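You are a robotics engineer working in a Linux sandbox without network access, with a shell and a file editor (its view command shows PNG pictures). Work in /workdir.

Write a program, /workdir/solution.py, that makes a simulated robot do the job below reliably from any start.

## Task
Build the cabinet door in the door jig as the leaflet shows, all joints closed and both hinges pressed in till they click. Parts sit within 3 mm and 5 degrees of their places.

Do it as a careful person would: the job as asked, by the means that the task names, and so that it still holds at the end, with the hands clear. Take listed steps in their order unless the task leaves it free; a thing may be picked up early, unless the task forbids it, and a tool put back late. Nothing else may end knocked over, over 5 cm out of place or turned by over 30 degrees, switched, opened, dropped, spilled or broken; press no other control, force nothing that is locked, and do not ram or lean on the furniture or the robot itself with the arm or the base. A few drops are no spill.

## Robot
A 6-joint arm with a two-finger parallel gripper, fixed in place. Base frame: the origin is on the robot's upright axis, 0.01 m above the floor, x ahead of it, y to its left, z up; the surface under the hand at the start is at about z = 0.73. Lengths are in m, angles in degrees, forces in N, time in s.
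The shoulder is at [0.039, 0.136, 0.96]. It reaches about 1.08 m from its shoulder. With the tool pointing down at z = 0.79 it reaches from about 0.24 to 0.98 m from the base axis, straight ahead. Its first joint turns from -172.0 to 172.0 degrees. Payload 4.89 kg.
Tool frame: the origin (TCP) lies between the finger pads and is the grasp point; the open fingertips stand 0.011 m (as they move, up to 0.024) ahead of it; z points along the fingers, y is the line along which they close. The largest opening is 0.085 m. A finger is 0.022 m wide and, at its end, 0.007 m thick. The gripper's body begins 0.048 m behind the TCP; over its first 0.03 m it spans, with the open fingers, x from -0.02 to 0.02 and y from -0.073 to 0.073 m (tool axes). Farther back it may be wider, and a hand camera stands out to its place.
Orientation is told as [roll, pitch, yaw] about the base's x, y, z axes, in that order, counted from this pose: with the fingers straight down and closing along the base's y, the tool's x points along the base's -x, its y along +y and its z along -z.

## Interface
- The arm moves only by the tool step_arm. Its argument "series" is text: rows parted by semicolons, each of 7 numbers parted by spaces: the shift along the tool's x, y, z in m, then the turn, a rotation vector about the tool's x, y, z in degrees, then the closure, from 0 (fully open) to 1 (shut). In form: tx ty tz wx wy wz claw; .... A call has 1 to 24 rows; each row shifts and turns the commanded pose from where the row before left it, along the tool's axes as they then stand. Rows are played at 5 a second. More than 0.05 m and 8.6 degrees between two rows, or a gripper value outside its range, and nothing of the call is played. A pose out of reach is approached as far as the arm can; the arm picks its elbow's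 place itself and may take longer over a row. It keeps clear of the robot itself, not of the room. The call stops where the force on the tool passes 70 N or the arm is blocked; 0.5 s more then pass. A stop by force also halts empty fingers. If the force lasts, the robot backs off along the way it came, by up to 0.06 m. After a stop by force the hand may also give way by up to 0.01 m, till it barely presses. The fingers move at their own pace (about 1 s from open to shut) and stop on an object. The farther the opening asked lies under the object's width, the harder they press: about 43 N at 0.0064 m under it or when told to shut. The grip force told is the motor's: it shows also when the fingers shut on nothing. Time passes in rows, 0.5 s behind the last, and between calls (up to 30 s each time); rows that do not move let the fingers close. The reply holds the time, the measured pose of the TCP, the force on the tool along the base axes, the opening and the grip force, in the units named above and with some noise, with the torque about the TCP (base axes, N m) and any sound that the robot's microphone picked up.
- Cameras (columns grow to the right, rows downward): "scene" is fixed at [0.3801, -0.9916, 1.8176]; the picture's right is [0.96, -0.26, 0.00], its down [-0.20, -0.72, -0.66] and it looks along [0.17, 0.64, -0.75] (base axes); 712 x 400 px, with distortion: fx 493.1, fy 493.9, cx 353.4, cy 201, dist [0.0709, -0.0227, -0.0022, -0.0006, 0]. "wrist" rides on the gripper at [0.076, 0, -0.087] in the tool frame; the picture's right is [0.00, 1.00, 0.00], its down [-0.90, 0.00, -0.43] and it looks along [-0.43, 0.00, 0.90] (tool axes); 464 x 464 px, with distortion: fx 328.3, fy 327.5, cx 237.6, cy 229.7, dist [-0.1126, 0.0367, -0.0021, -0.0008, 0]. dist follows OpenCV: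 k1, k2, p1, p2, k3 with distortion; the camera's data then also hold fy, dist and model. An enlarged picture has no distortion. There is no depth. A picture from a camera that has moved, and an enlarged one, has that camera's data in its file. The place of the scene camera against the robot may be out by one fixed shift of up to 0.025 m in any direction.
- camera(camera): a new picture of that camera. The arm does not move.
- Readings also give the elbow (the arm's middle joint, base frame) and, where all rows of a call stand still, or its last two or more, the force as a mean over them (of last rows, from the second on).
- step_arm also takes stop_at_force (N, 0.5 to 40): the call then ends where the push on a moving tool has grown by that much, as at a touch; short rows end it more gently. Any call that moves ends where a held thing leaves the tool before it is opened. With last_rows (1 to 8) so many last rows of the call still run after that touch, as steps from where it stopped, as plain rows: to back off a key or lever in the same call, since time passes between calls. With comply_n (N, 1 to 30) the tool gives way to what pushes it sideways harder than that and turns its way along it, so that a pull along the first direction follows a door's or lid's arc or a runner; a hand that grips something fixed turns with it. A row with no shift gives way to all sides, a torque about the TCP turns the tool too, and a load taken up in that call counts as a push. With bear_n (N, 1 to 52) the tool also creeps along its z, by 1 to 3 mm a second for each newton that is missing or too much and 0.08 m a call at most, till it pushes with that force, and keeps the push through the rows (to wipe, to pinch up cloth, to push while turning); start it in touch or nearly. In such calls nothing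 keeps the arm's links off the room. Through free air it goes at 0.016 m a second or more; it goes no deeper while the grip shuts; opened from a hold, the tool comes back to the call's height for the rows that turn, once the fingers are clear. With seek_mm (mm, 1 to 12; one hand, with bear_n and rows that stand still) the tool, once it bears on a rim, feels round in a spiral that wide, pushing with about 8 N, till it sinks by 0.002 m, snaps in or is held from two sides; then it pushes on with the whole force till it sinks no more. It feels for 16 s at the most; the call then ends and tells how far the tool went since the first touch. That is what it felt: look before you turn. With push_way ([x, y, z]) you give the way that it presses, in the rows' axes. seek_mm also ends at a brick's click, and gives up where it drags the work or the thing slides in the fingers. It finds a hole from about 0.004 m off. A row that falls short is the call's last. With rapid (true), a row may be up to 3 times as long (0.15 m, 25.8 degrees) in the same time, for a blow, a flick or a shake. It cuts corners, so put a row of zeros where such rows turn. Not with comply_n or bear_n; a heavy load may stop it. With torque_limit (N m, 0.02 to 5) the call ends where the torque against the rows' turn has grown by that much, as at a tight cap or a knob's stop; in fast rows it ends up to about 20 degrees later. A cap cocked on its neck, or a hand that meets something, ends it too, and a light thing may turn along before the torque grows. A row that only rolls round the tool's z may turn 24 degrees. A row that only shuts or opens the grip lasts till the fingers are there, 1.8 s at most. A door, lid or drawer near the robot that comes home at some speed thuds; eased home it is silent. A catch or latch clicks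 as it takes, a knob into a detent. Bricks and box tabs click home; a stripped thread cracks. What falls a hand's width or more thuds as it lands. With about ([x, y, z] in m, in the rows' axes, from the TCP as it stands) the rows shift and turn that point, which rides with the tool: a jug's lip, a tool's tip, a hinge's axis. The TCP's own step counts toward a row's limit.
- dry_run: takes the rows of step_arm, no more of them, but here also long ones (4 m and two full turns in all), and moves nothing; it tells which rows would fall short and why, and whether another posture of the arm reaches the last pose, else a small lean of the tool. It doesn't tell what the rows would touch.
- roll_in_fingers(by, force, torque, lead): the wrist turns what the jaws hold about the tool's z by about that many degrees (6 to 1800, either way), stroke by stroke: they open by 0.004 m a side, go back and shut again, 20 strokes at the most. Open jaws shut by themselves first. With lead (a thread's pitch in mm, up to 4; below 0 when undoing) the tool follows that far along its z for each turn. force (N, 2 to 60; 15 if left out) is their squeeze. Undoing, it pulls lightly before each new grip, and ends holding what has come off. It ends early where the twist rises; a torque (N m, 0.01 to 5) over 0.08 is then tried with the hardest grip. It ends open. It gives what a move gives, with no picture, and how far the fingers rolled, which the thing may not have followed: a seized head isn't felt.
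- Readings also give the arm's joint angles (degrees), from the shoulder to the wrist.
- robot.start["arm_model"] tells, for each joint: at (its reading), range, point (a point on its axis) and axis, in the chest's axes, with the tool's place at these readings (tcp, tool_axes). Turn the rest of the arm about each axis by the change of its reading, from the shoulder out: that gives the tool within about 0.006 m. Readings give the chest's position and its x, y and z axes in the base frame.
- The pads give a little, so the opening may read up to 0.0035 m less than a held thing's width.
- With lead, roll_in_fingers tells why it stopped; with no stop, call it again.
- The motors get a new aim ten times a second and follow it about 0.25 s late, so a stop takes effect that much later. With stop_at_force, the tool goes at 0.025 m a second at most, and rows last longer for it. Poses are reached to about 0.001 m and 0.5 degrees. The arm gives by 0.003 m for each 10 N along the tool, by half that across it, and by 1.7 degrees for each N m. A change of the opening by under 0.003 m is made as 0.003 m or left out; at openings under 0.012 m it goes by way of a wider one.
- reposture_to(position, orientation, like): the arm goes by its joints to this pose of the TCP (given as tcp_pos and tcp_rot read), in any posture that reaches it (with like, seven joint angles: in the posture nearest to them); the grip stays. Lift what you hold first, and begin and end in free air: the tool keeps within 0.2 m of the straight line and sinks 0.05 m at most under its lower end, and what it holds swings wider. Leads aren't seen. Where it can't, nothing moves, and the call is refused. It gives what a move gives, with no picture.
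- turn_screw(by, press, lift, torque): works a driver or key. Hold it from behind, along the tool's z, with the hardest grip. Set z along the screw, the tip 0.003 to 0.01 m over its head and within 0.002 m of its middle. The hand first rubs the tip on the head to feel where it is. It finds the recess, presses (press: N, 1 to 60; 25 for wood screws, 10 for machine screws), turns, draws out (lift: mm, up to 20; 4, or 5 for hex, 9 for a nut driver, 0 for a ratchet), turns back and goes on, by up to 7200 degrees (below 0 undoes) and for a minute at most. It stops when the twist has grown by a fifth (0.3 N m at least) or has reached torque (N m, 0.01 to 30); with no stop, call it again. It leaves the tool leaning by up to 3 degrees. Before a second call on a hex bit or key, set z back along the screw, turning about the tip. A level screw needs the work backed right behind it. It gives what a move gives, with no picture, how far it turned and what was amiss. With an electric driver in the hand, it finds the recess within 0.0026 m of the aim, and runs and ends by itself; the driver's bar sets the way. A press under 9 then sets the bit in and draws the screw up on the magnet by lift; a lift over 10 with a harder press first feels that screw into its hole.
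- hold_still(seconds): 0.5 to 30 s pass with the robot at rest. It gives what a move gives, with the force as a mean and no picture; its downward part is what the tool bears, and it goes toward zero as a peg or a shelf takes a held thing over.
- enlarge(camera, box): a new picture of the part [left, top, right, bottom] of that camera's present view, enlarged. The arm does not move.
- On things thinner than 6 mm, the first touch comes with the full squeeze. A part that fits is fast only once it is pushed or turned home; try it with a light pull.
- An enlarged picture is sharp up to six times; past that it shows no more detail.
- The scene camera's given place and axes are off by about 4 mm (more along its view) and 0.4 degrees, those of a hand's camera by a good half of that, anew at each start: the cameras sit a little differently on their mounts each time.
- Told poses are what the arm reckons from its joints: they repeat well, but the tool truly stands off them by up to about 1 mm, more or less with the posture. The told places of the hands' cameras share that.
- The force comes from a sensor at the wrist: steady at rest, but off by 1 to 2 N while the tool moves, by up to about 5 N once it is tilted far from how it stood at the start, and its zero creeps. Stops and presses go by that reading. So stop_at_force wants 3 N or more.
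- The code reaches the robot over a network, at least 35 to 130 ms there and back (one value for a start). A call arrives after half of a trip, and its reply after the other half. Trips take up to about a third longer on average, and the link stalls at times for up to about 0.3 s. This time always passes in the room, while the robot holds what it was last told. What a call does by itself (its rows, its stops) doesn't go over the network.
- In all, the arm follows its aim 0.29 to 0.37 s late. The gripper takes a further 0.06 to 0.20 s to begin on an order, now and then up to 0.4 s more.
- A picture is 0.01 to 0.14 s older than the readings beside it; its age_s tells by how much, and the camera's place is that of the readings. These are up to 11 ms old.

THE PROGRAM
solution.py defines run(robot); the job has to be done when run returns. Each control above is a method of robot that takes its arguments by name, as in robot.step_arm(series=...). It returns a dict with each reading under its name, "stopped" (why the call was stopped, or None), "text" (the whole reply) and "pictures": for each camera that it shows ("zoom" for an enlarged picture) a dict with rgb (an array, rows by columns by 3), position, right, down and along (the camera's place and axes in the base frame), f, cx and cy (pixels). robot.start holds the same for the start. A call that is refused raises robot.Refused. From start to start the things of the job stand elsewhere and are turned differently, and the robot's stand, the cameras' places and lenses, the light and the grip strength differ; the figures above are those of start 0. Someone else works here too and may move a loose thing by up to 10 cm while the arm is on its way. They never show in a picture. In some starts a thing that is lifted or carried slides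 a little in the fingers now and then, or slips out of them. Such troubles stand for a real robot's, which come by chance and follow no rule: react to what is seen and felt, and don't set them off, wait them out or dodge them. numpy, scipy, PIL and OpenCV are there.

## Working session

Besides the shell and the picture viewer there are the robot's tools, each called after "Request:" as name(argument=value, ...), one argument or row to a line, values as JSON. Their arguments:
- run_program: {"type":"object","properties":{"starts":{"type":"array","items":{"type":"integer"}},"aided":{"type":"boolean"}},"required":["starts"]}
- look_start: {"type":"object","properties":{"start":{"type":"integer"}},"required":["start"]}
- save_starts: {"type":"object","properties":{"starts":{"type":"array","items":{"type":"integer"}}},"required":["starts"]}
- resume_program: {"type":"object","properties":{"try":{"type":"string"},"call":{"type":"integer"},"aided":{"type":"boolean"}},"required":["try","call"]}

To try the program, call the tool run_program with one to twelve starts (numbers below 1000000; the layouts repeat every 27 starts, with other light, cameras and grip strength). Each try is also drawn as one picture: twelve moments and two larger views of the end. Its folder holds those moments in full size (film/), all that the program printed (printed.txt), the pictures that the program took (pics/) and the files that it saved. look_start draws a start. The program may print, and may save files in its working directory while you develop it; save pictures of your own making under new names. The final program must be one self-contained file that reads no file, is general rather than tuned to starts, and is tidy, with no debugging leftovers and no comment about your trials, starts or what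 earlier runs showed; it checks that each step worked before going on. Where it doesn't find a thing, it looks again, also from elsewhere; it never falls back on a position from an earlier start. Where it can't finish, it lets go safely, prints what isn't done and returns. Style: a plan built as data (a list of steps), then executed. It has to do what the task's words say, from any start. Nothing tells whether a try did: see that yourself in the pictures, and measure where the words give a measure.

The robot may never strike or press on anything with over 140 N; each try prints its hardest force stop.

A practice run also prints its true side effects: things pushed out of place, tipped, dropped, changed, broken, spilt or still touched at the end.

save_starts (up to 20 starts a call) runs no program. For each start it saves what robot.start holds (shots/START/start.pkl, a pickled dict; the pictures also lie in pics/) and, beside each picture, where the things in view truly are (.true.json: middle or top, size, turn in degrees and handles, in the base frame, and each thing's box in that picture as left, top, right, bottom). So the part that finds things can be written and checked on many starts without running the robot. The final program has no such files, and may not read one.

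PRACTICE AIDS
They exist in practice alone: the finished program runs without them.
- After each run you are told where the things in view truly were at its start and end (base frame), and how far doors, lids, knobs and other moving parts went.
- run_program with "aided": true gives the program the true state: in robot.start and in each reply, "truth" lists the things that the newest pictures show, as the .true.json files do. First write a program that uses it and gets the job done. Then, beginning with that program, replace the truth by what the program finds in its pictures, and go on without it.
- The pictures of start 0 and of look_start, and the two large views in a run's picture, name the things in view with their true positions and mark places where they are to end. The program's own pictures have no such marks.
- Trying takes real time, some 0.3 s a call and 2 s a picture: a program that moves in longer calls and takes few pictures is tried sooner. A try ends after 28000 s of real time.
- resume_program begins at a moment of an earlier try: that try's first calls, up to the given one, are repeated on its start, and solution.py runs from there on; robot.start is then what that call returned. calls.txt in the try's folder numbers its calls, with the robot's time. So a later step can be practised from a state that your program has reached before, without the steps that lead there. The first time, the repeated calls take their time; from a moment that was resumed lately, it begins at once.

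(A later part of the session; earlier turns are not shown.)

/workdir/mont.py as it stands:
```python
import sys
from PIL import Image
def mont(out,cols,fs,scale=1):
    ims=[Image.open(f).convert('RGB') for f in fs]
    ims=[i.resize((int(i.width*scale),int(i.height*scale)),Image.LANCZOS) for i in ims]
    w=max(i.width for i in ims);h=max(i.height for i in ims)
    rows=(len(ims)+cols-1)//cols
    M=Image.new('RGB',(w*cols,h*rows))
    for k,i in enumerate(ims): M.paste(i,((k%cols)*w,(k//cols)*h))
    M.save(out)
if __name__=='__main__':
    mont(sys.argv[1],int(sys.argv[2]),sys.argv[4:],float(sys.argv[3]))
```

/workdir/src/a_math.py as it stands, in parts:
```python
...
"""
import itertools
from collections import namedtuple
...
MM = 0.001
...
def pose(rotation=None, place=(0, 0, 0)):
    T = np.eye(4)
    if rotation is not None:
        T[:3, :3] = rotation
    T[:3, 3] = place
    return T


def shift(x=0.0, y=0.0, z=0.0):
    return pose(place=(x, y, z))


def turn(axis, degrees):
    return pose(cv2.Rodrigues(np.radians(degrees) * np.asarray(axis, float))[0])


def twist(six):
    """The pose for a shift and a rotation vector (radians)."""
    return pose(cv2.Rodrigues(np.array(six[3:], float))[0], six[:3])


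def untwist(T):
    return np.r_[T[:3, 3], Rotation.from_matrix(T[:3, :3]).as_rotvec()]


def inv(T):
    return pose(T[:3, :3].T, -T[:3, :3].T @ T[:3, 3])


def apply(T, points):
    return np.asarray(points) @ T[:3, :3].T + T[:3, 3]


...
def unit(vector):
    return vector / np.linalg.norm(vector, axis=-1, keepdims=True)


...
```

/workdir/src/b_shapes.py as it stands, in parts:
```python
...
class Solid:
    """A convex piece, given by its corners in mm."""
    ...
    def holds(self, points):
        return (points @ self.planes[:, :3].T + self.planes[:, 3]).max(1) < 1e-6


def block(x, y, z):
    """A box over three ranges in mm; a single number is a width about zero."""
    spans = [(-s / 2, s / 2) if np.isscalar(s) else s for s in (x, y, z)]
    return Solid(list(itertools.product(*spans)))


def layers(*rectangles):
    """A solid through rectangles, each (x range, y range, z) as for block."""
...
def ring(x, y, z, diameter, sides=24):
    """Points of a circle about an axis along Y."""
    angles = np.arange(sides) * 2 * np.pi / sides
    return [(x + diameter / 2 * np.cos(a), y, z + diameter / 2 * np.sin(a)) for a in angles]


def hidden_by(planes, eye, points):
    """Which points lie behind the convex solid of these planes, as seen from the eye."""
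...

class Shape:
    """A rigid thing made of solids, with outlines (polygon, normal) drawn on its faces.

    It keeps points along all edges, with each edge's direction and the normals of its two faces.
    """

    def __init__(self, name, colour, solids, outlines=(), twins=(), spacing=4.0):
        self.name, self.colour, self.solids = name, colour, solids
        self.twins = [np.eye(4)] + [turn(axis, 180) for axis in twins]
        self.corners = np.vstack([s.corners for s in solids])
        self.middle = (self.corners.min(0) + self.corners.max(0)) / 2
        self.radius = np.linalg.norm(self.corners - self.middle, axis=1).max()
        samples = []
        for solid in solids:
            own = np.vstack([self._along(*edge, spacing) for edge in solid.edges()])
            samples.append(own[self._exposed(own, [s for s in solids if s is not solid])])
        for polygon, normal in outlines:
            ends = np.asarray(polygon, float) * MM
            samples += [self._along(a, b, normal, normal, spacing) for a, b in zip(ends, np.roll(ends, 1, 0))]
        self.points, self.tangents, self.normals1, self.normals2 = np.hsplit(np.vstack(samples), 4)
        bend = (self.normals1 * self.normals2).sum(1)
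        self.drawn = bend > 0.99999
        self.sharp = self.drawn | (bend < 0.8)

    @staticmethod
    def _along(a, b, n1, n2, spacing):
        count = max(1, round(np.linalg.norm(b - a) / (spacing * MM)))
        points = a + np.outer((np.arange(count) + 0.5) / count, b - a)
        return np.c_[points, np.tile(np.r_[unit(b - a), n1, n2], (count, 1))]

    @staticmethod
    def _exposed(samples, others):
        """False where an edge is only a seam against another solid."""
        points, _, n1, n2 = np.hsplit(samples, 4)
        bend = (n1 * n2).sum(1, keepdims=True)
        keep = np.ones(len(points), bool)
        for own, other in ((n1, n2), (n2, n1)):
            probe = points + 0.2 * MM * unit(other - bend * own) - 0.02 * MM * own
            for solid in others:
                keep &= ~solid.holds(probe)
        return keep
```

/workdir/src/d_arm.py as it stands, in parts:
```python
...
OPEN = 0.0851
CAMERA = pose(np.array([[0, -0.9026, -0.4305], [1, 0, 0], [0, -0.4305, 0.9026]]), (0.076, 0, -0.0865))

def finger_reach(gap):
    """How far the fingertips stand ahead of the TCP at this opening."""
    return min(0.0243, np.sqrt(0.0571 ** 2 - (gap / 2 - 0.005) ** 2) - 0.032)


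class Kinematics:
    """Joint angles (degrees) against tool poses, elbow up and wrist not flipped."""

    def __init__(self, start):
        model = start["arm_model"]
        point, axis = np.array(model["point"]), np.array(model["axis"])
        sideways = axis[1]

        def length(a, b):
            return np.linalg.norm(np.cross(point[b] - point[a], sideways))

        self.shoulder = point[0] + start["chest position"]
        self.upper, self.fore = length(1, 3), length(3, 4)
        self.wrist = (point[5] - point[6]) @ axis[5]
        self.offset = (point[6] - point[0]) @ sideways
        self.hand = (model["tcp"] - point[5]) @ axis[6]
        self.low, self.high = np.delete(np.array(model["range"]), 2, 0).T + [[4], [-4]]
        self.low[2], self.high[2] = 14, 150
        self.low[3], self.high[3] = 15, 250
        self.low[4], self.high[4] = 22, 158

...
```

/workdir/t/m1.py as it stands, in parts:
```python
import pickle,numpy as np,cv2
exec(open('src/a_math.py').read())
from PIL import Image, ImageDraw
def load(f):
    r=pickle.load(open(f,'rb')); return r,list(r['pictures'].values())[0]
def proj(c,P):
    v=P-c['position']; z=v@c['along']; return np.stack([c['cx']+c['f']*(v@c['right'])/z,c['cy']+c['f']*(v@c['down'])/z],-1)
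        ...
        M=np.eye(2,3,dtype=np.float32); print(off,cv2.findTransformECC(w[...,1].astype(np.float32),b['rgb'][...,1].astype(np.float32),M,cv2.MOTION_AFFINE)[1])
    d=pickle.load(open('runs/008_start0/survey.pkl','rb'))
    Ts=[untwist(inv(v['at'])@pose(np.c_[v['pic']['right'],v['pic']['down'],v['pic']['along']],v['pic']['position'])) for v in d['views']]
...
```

View /workdir/t/a.png

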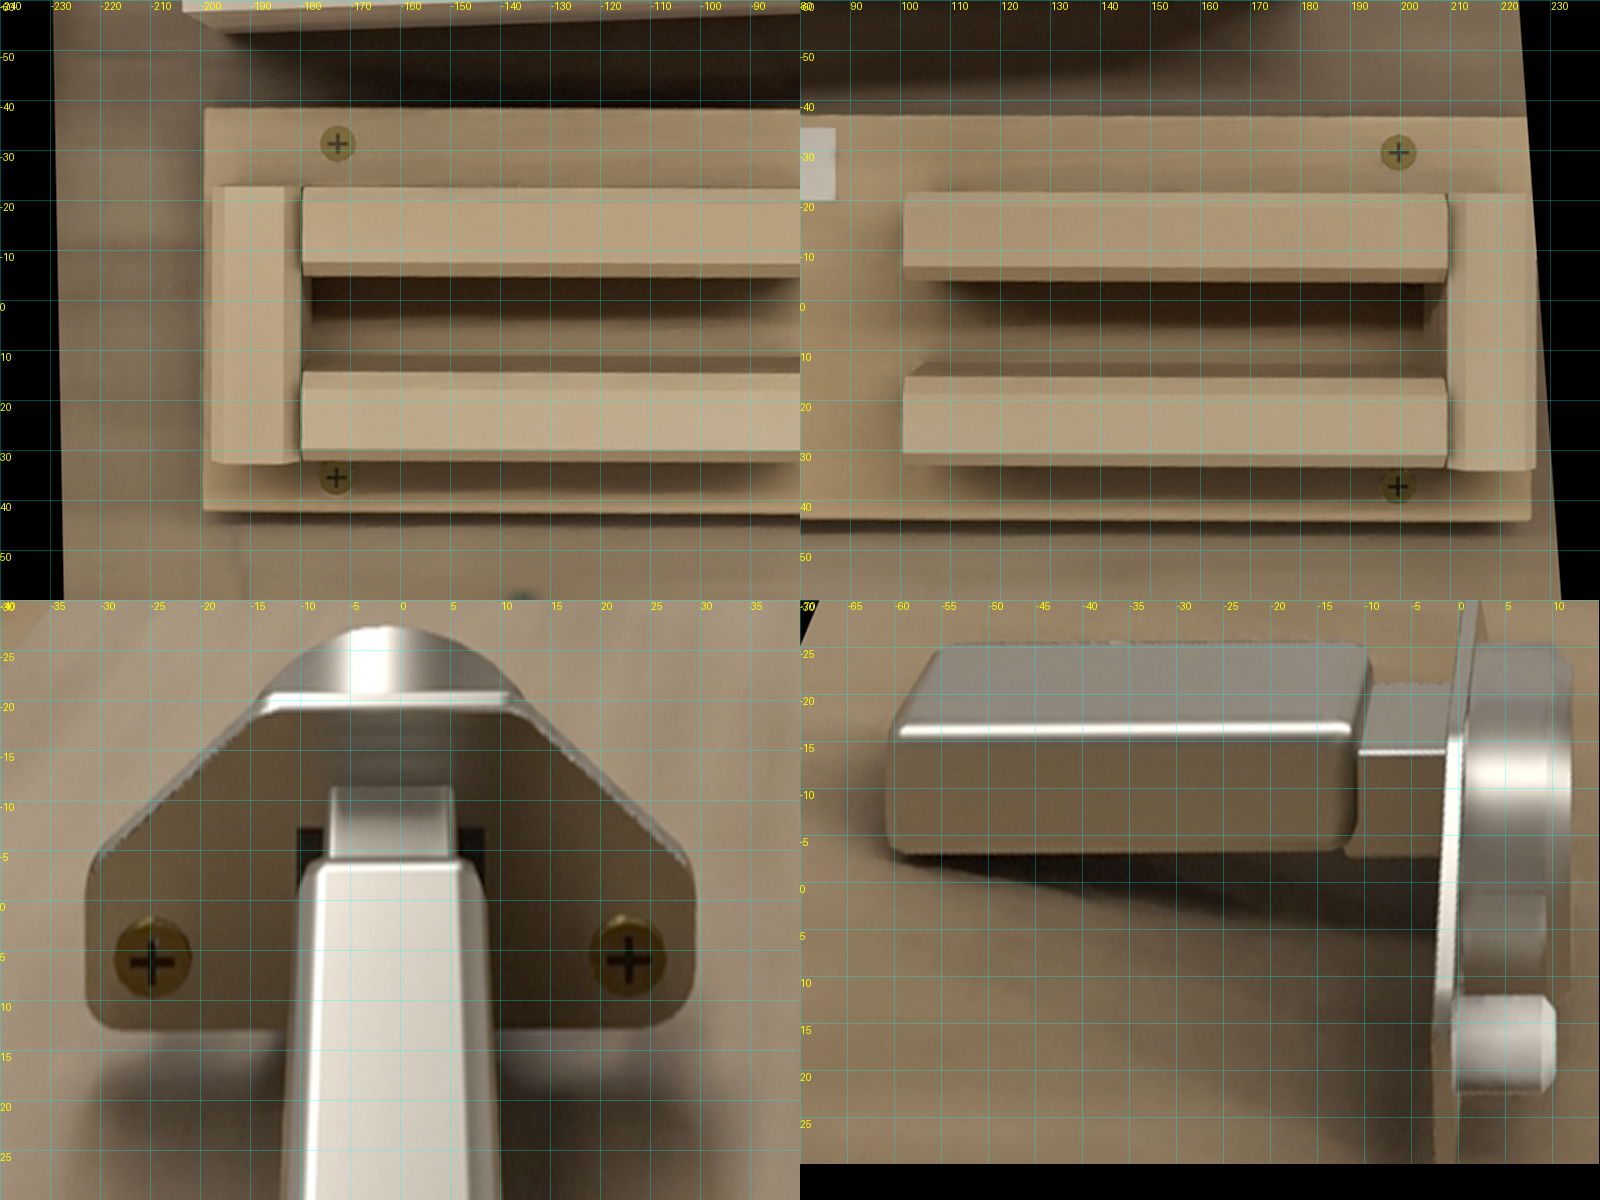

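```bash
cd /workdir; cat > t/m3.py <<'E'
exec(open('t/m1.py').read().split("if __name__")[0])
rows=[]
for s in (0,1,4,5,7,11):
    d=pickle.load(open(f'runs/008_start{s}/survey.pkl','rb'))
    L=[np.log(v['pic']['rgb'].astype(np.float32)+8) for v in d['views']]
    meds=np.array([np.median(l[:260].reshape(-1,3),0) for l in L]); ref=np.median(meds[4:8],0)
    print(s,np.exp(ref).round(),(meds-ref).mean(1).round(2))
    for name,off in (('hinge stile',[0,0,.0095]),('end rail',[0,0,.0095]),('rail block',[0.03,0.0,.016]),('door slat',[0,0,.015]),('door leaflet',[0,0,0]),('cup hinge',[0,0,.012])):
        out=[]
        for v,l in zip(d['views'],L):
            for t in v['truth']:
                if t['name']==name:
                    u,w=proj(v['pic'],np.array(t['centre'])+off).astype(int)
                    if 3<u<460 and 3<w<(270 if abs(u-237)>80 else 400):
                        c=l[w-1:w+2,u-1:u+2].mean((0,1))-ref; out.append([c.mean(),c[2]-c[0],c[1]-(c[0]+c[2])/2])
        if out: print('   ',name,len(out),np.percentile(out,10,0).round(2),np.percentile(out,90,0).round(2))
    if s in(1,7,11):
        k=6; l=L[k]-ref; f=np.dstack([l.mean(2)*200+128,(l[...,2]-l[...,0])*300+128,(l[...,1]-(l[...,0]+l[...,2])/2)*800+128]).clip(0,255).astype(np.uint8)
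        rows.append(np.hstack([d['views'][k]['pic']['rgb'],np.dstack([f[...,1]]*3),d['views'][1]['pic']['rgb']]))
Image.fromarray(np.vstack(rows)).save('t/a.png')
E
python3 t/m3.py
```

```text
0 [151. 127.  97.] [-0.01  0.06  0.11  0.08  0.02 -0.02  0.06 -0.02 -0.05 -0.11 -0.11 -0.01
 -0.01 -0.07]
    hinge stile 10 [ 0.38  0.2  -0.03] [ 0.5   0.22 -0.03]
    end rail 6 [ 0.34  0.18 -0.03] [ 0.45  0.2  -0.03]
    rail block 4 [0.24 0.01 0.01] [0.33 0.03 0.01]
    door slat 15 [-0.16  0.25  0.09] [0.16 0.33 0.13]
    cup hinge 5 [-0.07  0.25 -0.03] [ 0.03  0.28 -0.03]
1 [163. 138. 107.] [ 0.05  0.05  0.03  0.02 -0.    0.    0.03 -0.09 -0.01 -0.05  0.04 -0.03
 -0.   -0.  ]
    hinge stile 8 [ 0.42  0.19 -0.04] [ 0.53  0.21 -0.03]
    end rail 11 [ 0.4   0.18 -0.04] [ 0.51  0.2  -0.03]
    rail block 4 [ 0.27  0.04 -0.  ] [0.4  0.04 0.  ]
    door slat 27 [0.11 0.33 0.08] [0.29 0.36 0.1 ]
    cup hinge 5 [ 0.31  0.32 -0.04] [ 0.67  0.43 -0.03]
4 [156. 135. 109.] [-0.05 -0.05 -0.04 -0.01  0.02 -0.06 -0.01  0.01 -0.11 -0.05 -0.09 -0.11
 -0.1  -0.09]
    hinge stile 11 [ 0.39  0.18 -0.03] [ 0.42  0.19 -0.03]
    end rail 10 [ 0.29  0.16 -0.03] [ 0.37  0.19 -0.03]
    rail block 4 [ 0.22  0.02 -0.  ] [0.29 0.03 0.01]
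    door slat 14 [-0.38  0.28  0.1 ] [0.13 0.34 0.14]
    cup hinge 10 [ 0.12  0.25 -0.03] [ 0.4   0.34 -0.02]
5 [149. 122.  97.] [ 0.01  0.05 -0.02  0.07 -0.12 -0.03  0.03  0.04 -0.08 -0.15 -0.01 -0.03
 -0.01  0.01]
    hinge stile 12 [ 0.37  0.18 -0.03] [ 0.5   0.19 -0.02]
    end rail 15 [-0.31  0.06 -0.03] [ 0.42  0.17 -0.02]
    rail block 3 [0.3  0.03 0.01] [0.33 0.03 0.01]
    door slat 28 [-0.06  0.25  0.09] [0.2  0.34 0.1 ]
    cup hinge 6 [ 0.06  0.25 -0.03] [ 0.39  0.33 -0.02]
7 [151. 128. 100.] [ 0.06 -0.02  0.09  0.13 -0.03  0.03 -0.04  0.05 -0.03 -0.12 -0.05 -0.1
  0.04 -0.09]
    hinge stile 10 [ 0.3   0.18 -0.03] [ 0.49  0.2  -0.03]
    end rail 5 [ 0.37  0.16 -0.03] [ 0.45  0.18 -0.02]
    rail block 3 [ 0.21 -0.01  0.01] [0.32 0.02 0.01]
    door slat 17 [-0.04  0.16  0.07] [0.16 0.33 0.11]
    cup hinge 5 [-0.8  -0.18 -0.04] [0.23 0.33 0.01]
11 [150. 134. 109.] [-0.09  0.02 -0.    0.11 -0.02 -0.07  0.04  0.02  0.01  0.01  0.02 -0.06
  0.02  0.01]
    hinge stile 8 [ 0.46  0.18 -0.03] [ 0.51  0.19 -0.02]
    end rail 18 [ 0.34  0.16 -0.03] [ 0.44  0.19 -0.02]
    rail block 3 [0.3  0.01 0.  ] [0.34 0.03 0.01]
    door slat 21 [0.09 0.22 0.06] [0.27 0.33 0.09]
    cup hinge 5 [-0.05  0.23 -0.04] [ 0.47  0.36 -0.02]
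```

View /workdir/t/a.png

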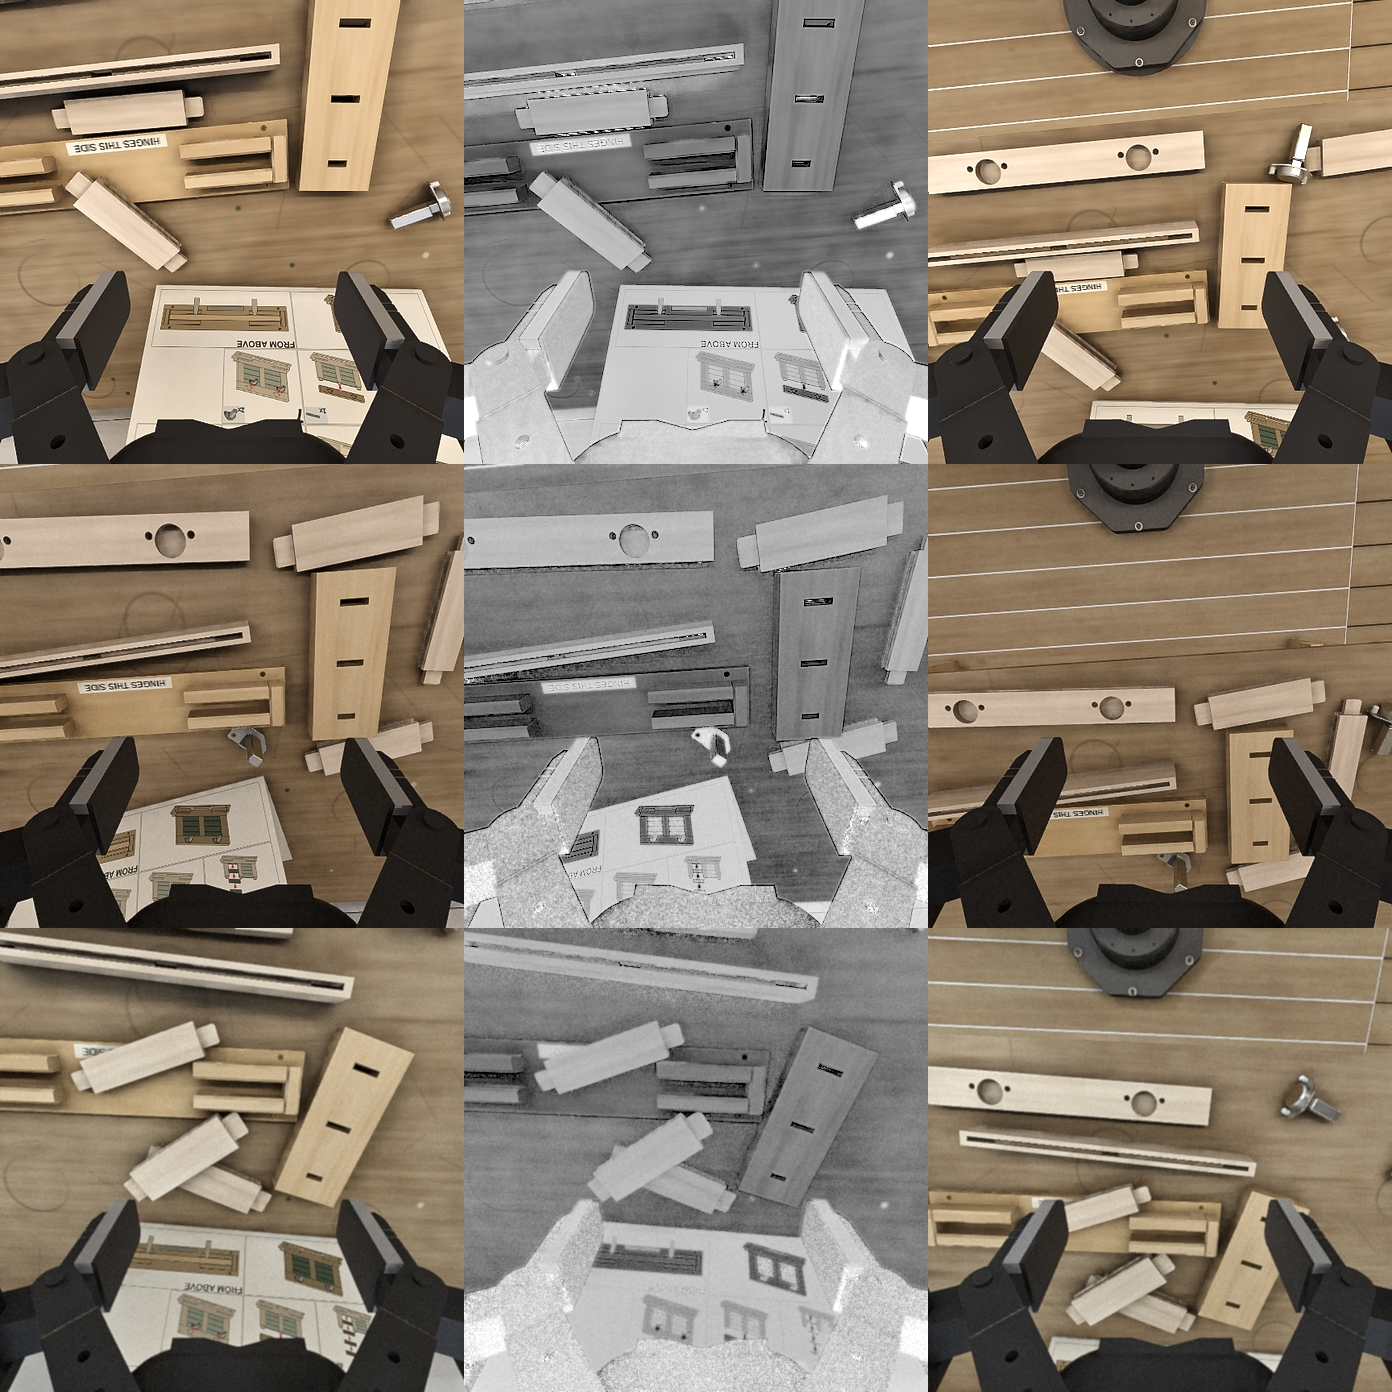

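```bash
cd /workdir; python3 - <<'E'
import pickle
d=pickle.load(open('runs/008_start0/survey.pkl','rb'))
print({t['name']:t for v in d['views'] for t in v['truth']}['door leaflet'],{t['name'] for v in d['views'] for t in v['truth']})
s=open('src/b_shapes.py').read()
i=s.index('class Shape:')
s=s[:i]+'''class Shape:
    """A rigid thing made of solids, with outlines (polygon, normal) drawn on its faces.

    It keeps points along all edges, each with the edge's direction and the normals of its two faces,
    and points spread over its skin. Twins are the half turns that leave it looking the same.
    """

    def __init__(self, name, colour, solids, outlines=(), twins=(), spacing=4.0):
        self.name, self.colour, self.solids = name, colour, solids
        self.twins = [np.eye(4)] + [turn(axis, 180) for axis in twins]
        self.corners = np.vstack([s.corners for s in solids])
        self.middle = (self.corners.min(0) + self.corners.max(0)) / 2
        self.radius = np.linalg.norm(self.corners - self.middle, axis=1).max()
        edges, skin = [], []
        for solid in solids:
            others = [s for s in solids if s is not solid]
            edges.append(self._edge_points(solid, others, spacing))
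            skin.append(self._skin_points(solid, others, 2 * spacing))
        for polygon, normal in outlines:
            ends = np.asarray(polygon, float) * MM
            edges += [self._along(a, b, np.r_[normal, normal, np.zeros(6)], spacing)
                      for a, b in zip(ends, np.roll(ends, 1, 0))]
        self.points, self.tangents, *rest = np.hsplit(np.vstack(edges), 6)
        self.normals, self.across = np.array(rest[:2]), np.array(rest[2:])
        bend = (self.normals[0] * self.normals[1]).sum(1)
        self.sharp = (bend > 0.99999) | (bend < 0.8)
        self.skin, self.skin_normals = np.hsplit(np.vstack(skin), 2)

    @staticmethod
    def _along(a, b, extra, spacing):
        count = max(1, round(np.linalg.norm(b - a) / (spacing * MM)))
        points = a + np.outer((np.arange(count) + 0.5) / count, b - a)
        return np.c_[points, np.tile(np.r_[unit(b - a), extra], (count, 1))]

    def _edge_points(self, solid, others, spacing):
        """The solid's edge points, less seams against others, each with the ways across its two faces."""
        rows = np.vstack([self._along(a, b, np.r_[n1, n2], spacing) for a, b, n1, n2 in solid.edges()])
        points, _, n1, n2 = np.hsplit(rows, 4)
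        keep = np.ones(len(rows), bool)
        for own, other in ((n1, n2), (n2, n1)):
            inward = unit((own * other).sum(1, keepdims=True) * own - other)
            for neighbour in others:
                keep &= ~neighbour.holds(points - 0.2 * MM * inward - 0.02 * MM * own)
                keep &= ~neighbour.holds(points + 0.2 * MM * inward + 0.02 * MM * own)
            room = -(points @ solid.planes[:, :3].T + solid.planes[:, 3])
            rate = inward @ solid.planes[:, :3].T
            width = np.where(rate > 1e-4, room / np.maximum(rate, 1e-4), 1).min(1, keepdims=True)
            rows = np.c_[rows, inward * width]
        return rows[keep]

    @staticmethod
    def _skin_points(solid, others, spacing):
        triangles = solid.corners[solid.hull.simplices]
        areas = np.linalg.norm(np.cross(triangles[:, 1] - triangles[:, 0], triangles[:, 2] - triangles[:, 0]), axis=1) / 2
        dice = np.random.default_rng(0)
        chosen = dice.choice(len(areas), int(areas.sum() / (spacing * MM) ** 2) + 1, p=areas / areas.sum())
        points = (dice.dirichlet([1.5] * 3, len(chosen))[..., None] * triangles[chosen]).sum(1)
        normals = solid.hull.equations[chosen, :3]
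        keep = np.ones(len(points), bool)
        for neighbour in others:
            keep &= ~neighbour.holds(points + 0.1 * MM * normals)
        return np.c_[points, normals][keep]


'''
open('src/b_shapes.py','w').write(s)
s=open('src/d_arm.py').read()
s=s.replace("CAMERA = pose(np.array([[0, -0.9026, -0.4305], [1, 0, 0], [0, -0.4305, 0.9026]]), (0.076, 0, -0.0865))","CAMERA = shift(0.0754, 0.0003, -0.0862) @ turn(Y, -25.5) @ turn(Z, 90)")
s=s.replace('''class Kinematics:''','''@functools.lru_cache(maxsize=None)
def hand_solids(gap_mm):
    """The hand in the tool frame: two pads, then the rest of the fingers, the body and the camera."""
    half, tip = gap_mm / 2, finger_reach(gap_mm * MM) / MM
    finger = [(22, (half, half + 7.5), (tip - 37.5, tip)),
              (15, (half + 7, half + 13.5), (tip - 41, tip - 6)),
              (28, (half + 1, half + 18), (tip - 58, tip - 38)),
              (28, (half + 15, half + 32), (tip - 62, tip - 44)),
              (39, (half * 0.5, half * 0.55 + 51), (tip - 80, tip - 56))]
    solids = [block(x, np.sort(np.multiply(y, side)), z) for x, y, z in finger for side in (1, -1)]
    return solids + [block(39, 130 + gap_mm * 0.2, (-95, -48)), block(75, 75, (-196, -99)),
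                     block((-53, -30), 36, (-123, -83)), block((38, 72), 10, (-127, -102)),
                     block((66, 98), 25, (-115, -82))]


class Kinematics:''')
open('src/d_arm.py','w').write(s)
s=open('src/a_math.py').read()
s=s.replace("import itertools","import functools\nimport itertools")
open('src/a_math.py','w').write(s)
E
cat > src/e_eye.py <<'E'
# ---------------------------------------------------------------- seeing

class Thing:
    """A shape at a pose: in the base frame, or in the tool frame while it is held."""

    def __init__(self, shape, place):
        self.shape, self.pose = shape, place
        self.held = False
        self.seat = None

    @property
    def middle(self):
        return apply(self.pose, self.shape.middle)


def sample(image, pixels):
    """The image at these (column, row) places; they come as a table of two dimensions."""
    return cv2.remap(image, pixels.astype(np.float32), None, cv2.INTER_LINEAR, borderMode=cv2.BORDER_REPLICATE)


def ramp(values, start, end):
    return np.clip((values - start) / (end - start), 0, 1)


def spread(millimetres, degrees):
    """Six standard deviations of a pose; each argument is one number or one for each axis."""
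    return np.r_[np.broadcast_to(millimetres, 3) * MM, np.radians(np.broadcast_to(degrees, 3))]


class View:
    """An undistorted picture of the hand camera. Views of one stand were taken without moving."""

    def __init__(self, picture, gap, stand):
        self.rgb, self.f, self.stand = picture["rgb"], picture["f"], stand
        self.centre = np.array([picture["cx"], picture["cy"]]) - 0.5
        axes = np.c_[picture["right"], picture["down"], picture["along"]]
        self.told = pose(Rotation.from_matrix(axes).as_matrix(), picture["position"])
        self.tool = self.told @ inv(CAMERA)
        covered = np.zeros(self.rgb.shape[:2], np.uint8)
        for solid in hand_solids(round(gap / MM))[:11]:
            corners = apply(inv(CAMERA), solid.corners)
            corners[:, 2] = np.maximum(corners[:, 2], 0.01)
            cv2.fillConvexPoly(covered, cv2.convexHull(self.project(corners).astype(np.int32)), 1)
        near = cv2.distanceTransform(1 - covered, cv2.DIST_L2, 3) < self.f * 0.07
        dark = cv2.blur(self.rgb.max(2), (3, 3)) < 62
        covered = cv2.distanceTransform((~(near & dark) & (covered == 0)).astype(np.uint8), cv2.DIST_L2, 3)
        self.clear = np.pad(covered[3:-3, 3:-3] > 3 + self.f * 0.008, 3)

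    def develop(self, bench):
        """Work out tones for edges and the share of each colour, against the bench's colour."""
        rgb = self.rgb.astype(np.float32)
        red, green, blue = cv2.split(np.log((cv2.GaussianBlur(rgb, (0, 0), 0.9) + 8) / np.float32(bench + 8)))
        light = cv2.GaussianBlur(rgb.mean(2), (0, 0), 0.6) / np.float32(bench.mean())
        cool, leafy = blue - red, green - (red + blue) / 2
        lit = ramp(light, 0.1, 0.7)
        self.tones = cv2.merge([light, 1.5 * cool * lit, 3 * leafy * lit])
        plain = ramp(leafy, 0.04, 0.015)
        self.colours = cv2.merge([ramp(cool, 0.07, 0.13) * ramp(cool, 0.31, 0.25) * plain * lit,
                                  ramp(cool, 0.13, 0.08) * ramp(light, 0.98, 1.18) * plain,
                                  ramp(leafy, 0.03, 0.065) * ramp(light, 0.1, 0.3),
                                  ramp(cool, 0.18, 0.26) * plain * lit])

    def project(self, points):
        return self.f * points[..., :2] / np.maximum(points[..., 2:], 1e-3) + self.centre

    def shows(self, pixels):
        columns, rows = np.clip(pixels.round(), 0, len(self.clear) - 1).astype(int).T
        return self.clear[rows, columns]


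class Eye:
    """Fits things to views. It also learns how the camera truly sits on its mount."""

    def __init__(self):
        self.mount = np.eye(4)

    def camera(self, view):
        return view.told @ self.mount

    def relative(self, view, thing):
        """The thing's pose in the camera's frame."""
        return inv(self.camera(view)) @ (view.tool @ thing.pose if thing.held else thing.pose)

    def unhidden(self, view, thing, points, scene):
        """Which of the thing's points are in the picture and behind nothing."""
        local = apply(self.relative(view, thing), points)
        seen = view.shows(view.project(local)) & (local[:, 2] > 0.03)
        toward = unit(local.mean(0)) if len(local) else Z
        for other in {thing, *scene}:
            T = self.relative(view, other)
            middle = apply(T, other.shape.middle)
            if not seen.any() or np.linalg.norm(np.cross(middle, toward)) > other.shape.radius + 1.5 * thing.shape.radius:
                continue
            back = inv(T)
            for solid in other.shape.solids:
                seen[seen] = ~hidden_by(solid.planes, back[:3, 3], apply(back, local[seen]))
        return seen

    def visible_edges(self, view, thing, scene):
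        """Indices of the edge points that the view shows clearly."""
        shape, T = thing.shape, self.relative(view, thing)
        rays = inv(T)[:3, 3] - shape.points
        facing = (shape.normals * rays).sum(2) > 0
        outline = facing[0] != facing[1]
        sideways = unit(np.cross(rays, shape.tangents))
        widths = np.abs((shape.across * sideways).sum(2)) * view.f / np.linalg.norm(rays, axis=1)
        crowded = (facing & (widths > 0.7) & (widths < 2.5)).any(0)
        level = np.abs((unit(rays) * shape.tangents).sum(1)) < 0.95
        chosen = np.flatnonzero((outline | (facing[0] & shape.sharp)) & level & ~crowded)
        return chosen[self.unhidden(view, thing, shape.points[chosen], scene)]

    @staticmethod
    def match(view, shape, T, chosen, reach):
        """Search across the edges, reach metres to each side, for the picture's own edges.

        Returns the points in the camera's frame, the search directions, the offsets found and the
        reach in pixels, and the contrast found.
        """
        local = apply(T, shape.points[chosen])
        pixels = view.project(local)
        along = unit(view.project(local + 1e-4 * shape.tangents[chosen] @ T[:3, :3].T) - pixels)
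        normal = along[:, ::-1] * [1, -1]
        window = np.clip(reach * view.f / np.median(local[:, 2]), 1.5, 45)
        steps = np.arange(-int(window) - 3, int(window) + 4)
        lines = pixels[:, None] + steps[:, None] * normal[:, None]
        profile = sum(sample(view.tones, lines + side * along[:, None]) for side in (-1.3, 0, 1.3)) / 3
        slope = np.linalg.norm(profile[:, 2:] - profile[:, :-2], axis=2)
        before, here, after = slope[:, :-2], slope[:, 1:-1], slope[:, 2:]
        offsets = steps[2:-2] + np.clip((after - before) / np.maximum(2 * (2 * here - before - after), 1e-6), -0.5, 0.5)
        contrast = here / (profile[:, 2:-2, 0] + 0.25)
        merit = np.sqrt(np.minimum(contrast, 0.3)) * np.exp(-0.7 * (offsets / window) ** 2)
        merit *= (here >= before) & (here > after) & (np.abs(offsets) <= window)
        best = np.arange(len(merit)), merit.argmax(1)
        return local, normal, offsets[best], window, contrast[best] * (merit[best] > 0)

    def fit(self, things, views, scene, reaches, leeway=None, learn_mount=False):
        """Move the things till their edges lie on those in the views, searching by reaches (mm) in turn.

        Each stand of the arm may be off a little, and each thing by its leeway (see spread).
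        """
        leeway = leeway or {}
        stands = sorted({view.stand for view in views})
        deviations = np.r_[np.ravel([leeway.get(thing, spread(10, 6)) for thing in things]),
                           np.tile(spread(0.25, 0.04), len(stands)),
                           spread(2.5, 0.3) if learn_mount else spread(1e-4, 1e-5)]
        gone = np.zeros((len(deviations) // 6, 6))
        for round_, reach in enumerate(reaches):
            if round_ % 3 == 0:
                pairs = [(i, view, self.visible_edges(view, thing, [*scene, *things]))
                         for i, thing in enumerate(things) for view in views]
            matrix, pull = np.diag(deviations ** -2), -gone.ravel() / deviations ** 2
            for i, view, chosen in pairs:
                if len(chosen) < 4:
                    continue
                thing, k = things[i], len(things) + stands.index(view.stand)
                T = self.relative(view, thing) if thing.held else twist(-gone[k]) @ self.relative(view, thing)
                local, normal, offsets, window, contrast = self.match(view, thing.shape, T, chosen, reach * MM)
                scale = view.f / local[:, 2]
                rate = np.c_[normal, -(normal * local[:, :2]).sum(1) / local[:, 2]] * scale[:, None]
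                own = rate @ T[:3, :3]
                by_camera = -np.c_[rate, np.cross(local, rate)]
                jacobian = np.c_[own, np.cross(thing.shape.points[chosen], own), by_camera * (not thing.held), by_camera]
                weights = ramp(contrast, 0.015, 0.08) / (1 + (offsets / (0.4 * window)) ** 2) ** 1.5
                weights *= min(1, 60 / max(weights.sum(), 1)) / (0.3 ** 2 + (0.15 * MM * scale) ** 2 + (0.1 * window) ** 2)
                columns = (6 * np.array([i, k, len(gone) - 1])[:, None] + np.arange(6)).ravel()
                matrix[np.ix_(columns, columns)] += jacobian.T @ (jacobian * weights[:, None])
                pull[columns] += jacobian.T @ (weights * offsets)
            change = np.linalg.solve(matrix, pull).reshape(-1, 6)
            gone += change
            for thing, step in zip(things, change):
                thing.pose = thing.pose @ twist(step)
            if learn_mount:
                self.mount = self.mount @ twist(change[-1])

    def support(self, thing, views, scene, among=None):
        """For each view, how many of the thing's visible edge points lie on an edge, and of how many."""
        counts = []
        for view in views:
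            chosen = self.visible_edges(view, thing, scene)
            chosen = chosen if among is None else chosen[among[chosen]]
            hits = 0
            if len(chosen):
                *_, offsets, window, contrast = self.match(view, thing.shape, self.relative(view, thing), chosen, 0.9 * MM)
                hits = (ramp(contrast, 0.02, 0.07) * ramp(np.abs(offsets) / window, 1, 0.5)).sum()
            counts.append((hits, len(chosen)))
        return np.array(counts).reshape(-1, 2)

    def likeness(self, thing, views, scene):
        """From 0 to 1: how well edges and colour in the views bear the thing out."""
        hits, total = self.support(thing, views, scene).sum(0)
        shape, shares = thing.shape, [np.zeros(2)]
        for view in views:
            T = self.relative(view, thing)
            points = shape.skin[(unit(inv(T)[:3, 3] - shape.skin) * shape.skin_normals).sum(1) > 0.45]
            points = points[self.unhidden(view, thing, points, scene)]
            if len(points):
                shares.append(sample(view.colours, view.project(apply(T, points))[None])[0, :, shape.colour])
        enough = 0.3 if shape.colour == GREY else 0.6
        return hits / (total + 8) * ramp(np.concatenate(shares).mean(), 0.05, enough)


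E
cat > t/dims.py <<'E'
import pickle,glob,sys
for f in ['a_math','b_shapes','d_arm','e_eye']: exec(open(f'src/{f}.py').read())
from PIL import Image, ImageDraw
PALE,YELLOW,GREEN,GREY=range(4)
def rect(x,y,z): return [(x[0],-y/2,z),(x[1],-y/2,z),(x[1],y/2,z),(x[0],y/2,z)]
def jig(bl,bw,bt,ci,co,ch,c0,c1,iw,ih,ow,si,so,sh):
    S=[block(bl,bw,(-bt,0))]
    for sx in(1,-1):
        S.append(layers(((sx*si,sx*so),2*co,0),((sx*si,sx*so),2*co,sh-ih),((sx*(si+iw),sx*so),2*co,sh-ow),((sx*(si+iw),sx*(so-ow)),2*co,sh)))
        for sy in(1,-1):
            x=(sx*c0,sx*c1)
            S.append(layers((x,(sy*ci,sy*co),0),(x,(sy*ci,sy*co),ch-ih),(x,(sy*(ci+iw),sy*co),ch-ow),(x,(sy*(ci+iw),sy*(co-ow)),ch)))
    return Shape('jig',YELLOW,S)
def plain(L,t,h,gl,gw): return Shape('ps',PALE,[block(L,t,h)],[(rect((-gl,gl),gw,h/2),Z)])
def hst(L,t,h,gl,gw,cx,cz,cd,dx,dz,dd):
    o=[(rect((-gl,gl),gw,-h/2),-Z)]
    for s in(1,-1): o+=[(ring(s*cx,-t/2,cz,cd),-Y),(ring(s*cx+dx,-t/2,dz,dd,12),-Y),(ring(s*cx-dx,-t/2,dz,dd,12),-Y)]
    return Shape('hs',PALE,[block(L,t,h)],o)
def rail(w,t,l,tw,tt,L,gw,gx):
    return Shape('r',PALE,[block(w,(gw/2,t/2),l),block(w,(-t/2,-gw/2),l),block((-w/2,gx),t,l),layers((tw-3,tt-2,-L/2),(tw,tt,-L/2+2.5),(tw,tt,L/2-2.5),(tw-3,tt-2,L/2))],spacing=2)
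def hinge(cd,cl,ft,ftop,fbot,fw,tw,fs,dz,dd,dl,aw,a0,a1,az0,az1,nw,nz0,nz1):
    fl=[(s*x,y,z) for s in(1,-1) for y in(-ft,0) for x,z in((tw,ftop),(fw-1.2,fs+2.5),(fw,fs),(fw,fbot+3),(fw-1,fbot+1),(fw-3,fbot))]
    c=1.2
    arm=[(s*x,y,z) for s in(1,-1) for x,ys,zs in((aw/2,(a0+c,a1-c),(az0+c,az1-c)),(aw/2-c,(a0,a1),(az0+c,az1-c)),(aw/2-c,(a0+c,a1-c),(az0,az1))) for y in ys for z in zs]
    S=[Solid(ring(0,0,0,cd)+ring(0,cl-2.5,0,cd)+ring(0,cl,0,cd-4)),Solid(fl),Solid(arm),block(nw,(a1-1,-ft),(nz0,nz1))]
    S+=[Solid(ring(x,0,dz,dd,12)+ring(x,dl-2,dz,dd,12)+ring(x,dl,dz,dd-2.4,12)) for x in(-24,24)]
    return Shape('h',GREY,S,spacing=2)
def slat(L,t,h,c,cz): return Shape('s',GREEN,[layers((L,t-2*c,-h/2),(L,t,-h/2+cz),(L,t,h/2-cz),(L,t-2*c,h/2))])
def ld(f):
    r=pickle.load(open(f,'rb')); v=View(list(r['pictures'].values())[0],.085,tuple(np.round(list(r['pictures'].values())[0]['position'],2))); v.name=f; return v
d=pickle.load(open('runs/008_start0/survey.pkl','rb'))
V=[View(v['pic'],v['gap'],(i,0,0)) for i,v in enumerate(d['views'])]
for v in V: v.develop(np.array([151.,127,97]))
W={n:ld(f'runs/004_start0/{n}.pkl') for n in 'h0 h1 h2 h3 h5 r0 r1 r2 rt0 rt1 rt2 j0 j1 j2 j3 k0 k1 k2 k3 s0 s1 st0 st1'.split()}
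for v in W.values(): v.develop(np.array([115.,95,72]))
M=dict(jig=[jig,[446,90,12,9.8,27.8,26,86,195.3,3,5,2.5,195.5,213.5,32],shift(.757,-.105,.742)@turn(Z,-87.5)],
 plain=[plain,[390,19,50,187,7.5],shift(.677,-.087,.755)@turn(Z,-90)],
 hst=[hst,[390,19,50,187,7.5,110,2.5,35.5,24,-3.5,8.5],shift(.582,-.076,.7395)@turn(Z,-76)@turn(X,-90)],
 rail=[rail,[50,19,144,34,7,188,7.5,17],shift(.8,.35,.7395)@turn(Z,81)@turn(X,90)],
 hinge=[hinge,[34.6,11.5,2,18,-14,31,12,0,-6,7.8,10,17.5,-63,-12,0,14,12.5,1,12],shift(.544,.377,.74)@turn(Z,21)@turn(X,16)@shift(0,.026,0)])
eye=Eye(); TH={k:Thing(m[0](*m[1]),m[2]) for k,m in M.items()}
def draw(v,things,scene=()):
    im=Image.fromarray(v.rgb).resize((928,928),Image.BICUBIC); dr=ImageDraw.Draw(im)
    for t in things:
        c=eye.visible_edges(v,t,things); 
        for u in (v.project(apply(eye.relative(v,t),t.shape.points[c]))+.5)*2: dr.rectangle([u[0]-1,u[1]-1,u[0],u[1]],fill=(0,255,255))
    return im
T=list(TH.values())
eye.fit(T,V,[],[8,8,6,5,4,3,3,2,2,1.5,1,1],learn_mount=True); print(untwist(eye.mount)*[1e3,1e3,1e3,57.3,57.3,57.3])
A=V+list(W.values())
for it in range(7):
    reach=[3,3,2,1.5,1,1,.7][it]
    eye.fit(T,A,[],[reach]*3,learn_mount=True)
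    for k,m in M.items():
        t=TH[k]; p=np.array(m[1],float); D=[]
        from scipy.spatial import cKDTree
        for j in range(len(p)):
            q=p.copy(); q[j]+=.003; s2=m[0](*q); dd,ii=cKDTree(s2.points).query(t.shape.points); D.append((s2.points[ii]-t.shape.points)/.003*(dd<2e-5)[:,None])
        D=np.array(D); n=len(p); H=np.eye(n)/.7**2; g=np.zeros(n); vs=[v for v in W.values()]
        N=n+6+6*len(vs); H=np.diag(np.r_[np.ones(n)/.7**2,spread(5,3)**-2,np.tile(spread(.3,.05)**-2,len(vs))]); g=np.zeros(N)
        for a,v in enumerate(vs):
            c=eye.visible_edges(v,t,T)
            if len(c)<10: continue
            R=eye.relative(v,t); loc,nr,off,win,con=eye.match(v,t.shape,R,c,reach*MM)
            rate=np.c_[nr,-(nr*loc[:,:2]).sum(1)/loc[:,2]]*(v.f/loc[:,2:]); own=rate@R[:3,:3]; Jp=np.c_[own,np.cross(t.shape.points[c],own)]
            J=np.c_[(D[:,c]*own).sum(2).T,Jp,Jp]; w=ramp(con,.01,.05)/(1+(off/(.4*win))**2)**1.5/.7**2
            col=np.r_[np.arange(n+6),n+6+6*a+np.arange(6)]; H[np.ix_(col,col)]+=J.T@(J*w[:,None]); g[col]+=J.T@(w*off)
        x=np.linalg.solve(H,g); m[1]=list(p+x[:n]); t.shape=m[0](*m[1]); t.pose=t.pose@twist(x[n:n+6])
print(untwist(eye.mount)*[1e3,1e3,1e3,57.3,57.3,57.3])
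for k,m in M.items(): print(k,dict(zip(m[0].__code__.co_varnames,np.round(m[1],2).tolist())),TH[k].middle.round(4),Rotation.from_matrix(TH[k].pose[:3,:3]).as_euler('ZYX',degrees=True).round(2),round(eye.likeness(TH[k],V,T),2))
for i,n in enumerate(['j1','k1','h0','h1','h2','rt1']): draw(W[n],T).resize((620,620),Image.LANCZOS).save(f't/o{i}.png')
E
time python3 t/dims.py; python3 mont.py t/a.png 3 1 t/o[0-5].png
```

```text
{'name': 'door leaflet', 'centre': [1.067, -0.007, 0.863], 'size': [0.42, 0.193, 0.265], 'yaw': -81.0, 'tilt': 0, 'foot_top_z': [0.73, 0.996]} {'end rail', 'hinge stile', 'plain stile', 'door slat', 'slat block', 'center rail', 'door leaflet', 'rail block', 'cup hinge'}
[-1.63665905e+00  7.79852567e-04 -3.21646085e+00  9.19264036e-02
  1.24269374e-01  2.77946610e-03]
[-1.47715144 -0.15642168 -2.16196999  0.09474606  0.05682765 -0.01889102]
jig {'bl': 439.99, 'bw': 89.9, 'bt': 10.72, 'ci': 9.81, 'co': 28.01, 'ch': 28.57, 'c0': 85.01, 'c1': 195.12, 'iw': 3.03, 'ih': 3.11, 'ow': 3.06, 'si': 195.78, 'so': 213.96, 'sh': 28.65} [ 0.7582 -0.1058  0.7507] [-8.729e+01 -2.000e-02 -3.000e-02] 0.52
plain {'L': 390.3, 't': 19.18, 'h': 49.94, 'gl': 186.47, 'gw': 6.96} [ 0.6777 -0.0866  0.7553] [-8.949e+01 -1.000e-02  4.000e-02] 0.95
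hst {'L': 390.31, 't': 18.69, 'h': 50.13, 'gl': 186.6, 'gw': 7.54, 'cx': 109.76, 'cz': 2.84, 'cd': 35.3, 'dx': 23.9, 'dz': -3.38, 'dd': 5.85} [ 0.5817 -0.0756  0.74  ] [-7.617e+01  3.000e-02 -8.986e+01] 0.73
rail {'w': 49.97, 't': 18.33, 'l': 143.93, 'tw': 32.2, 'tt': 6.33, 'L': 187.91, 'gw': 7.07, 'gx': 16.27} [0.7997 0.3501 0.7399] [81.49 -0.13 89.96] 0.96
hinge {'cd': 34.55, 'cl': 11.18, 'ft': 1.71, 'ftop': 18.7, 'fbot': -13.92, 'fw': 30.83, 'tw': 12.92, 'fs': 0.47, 'dz': -5.88, 'dd': 7.47, 'dl': 9.84, 'aw': 17.45, 'a0': -62.78, 'a1': -11.44, 'az0': 1.54, 'az1': 15.42, 'nw': 12.5, 'nz0': 0.18, 'nz1': 11.25} [0.5442 0.3775 0.7408] [21.36  0.05 16.32] 0.84
real	0m9.838s
user	0m9.827s
sys	0m0.172s
```

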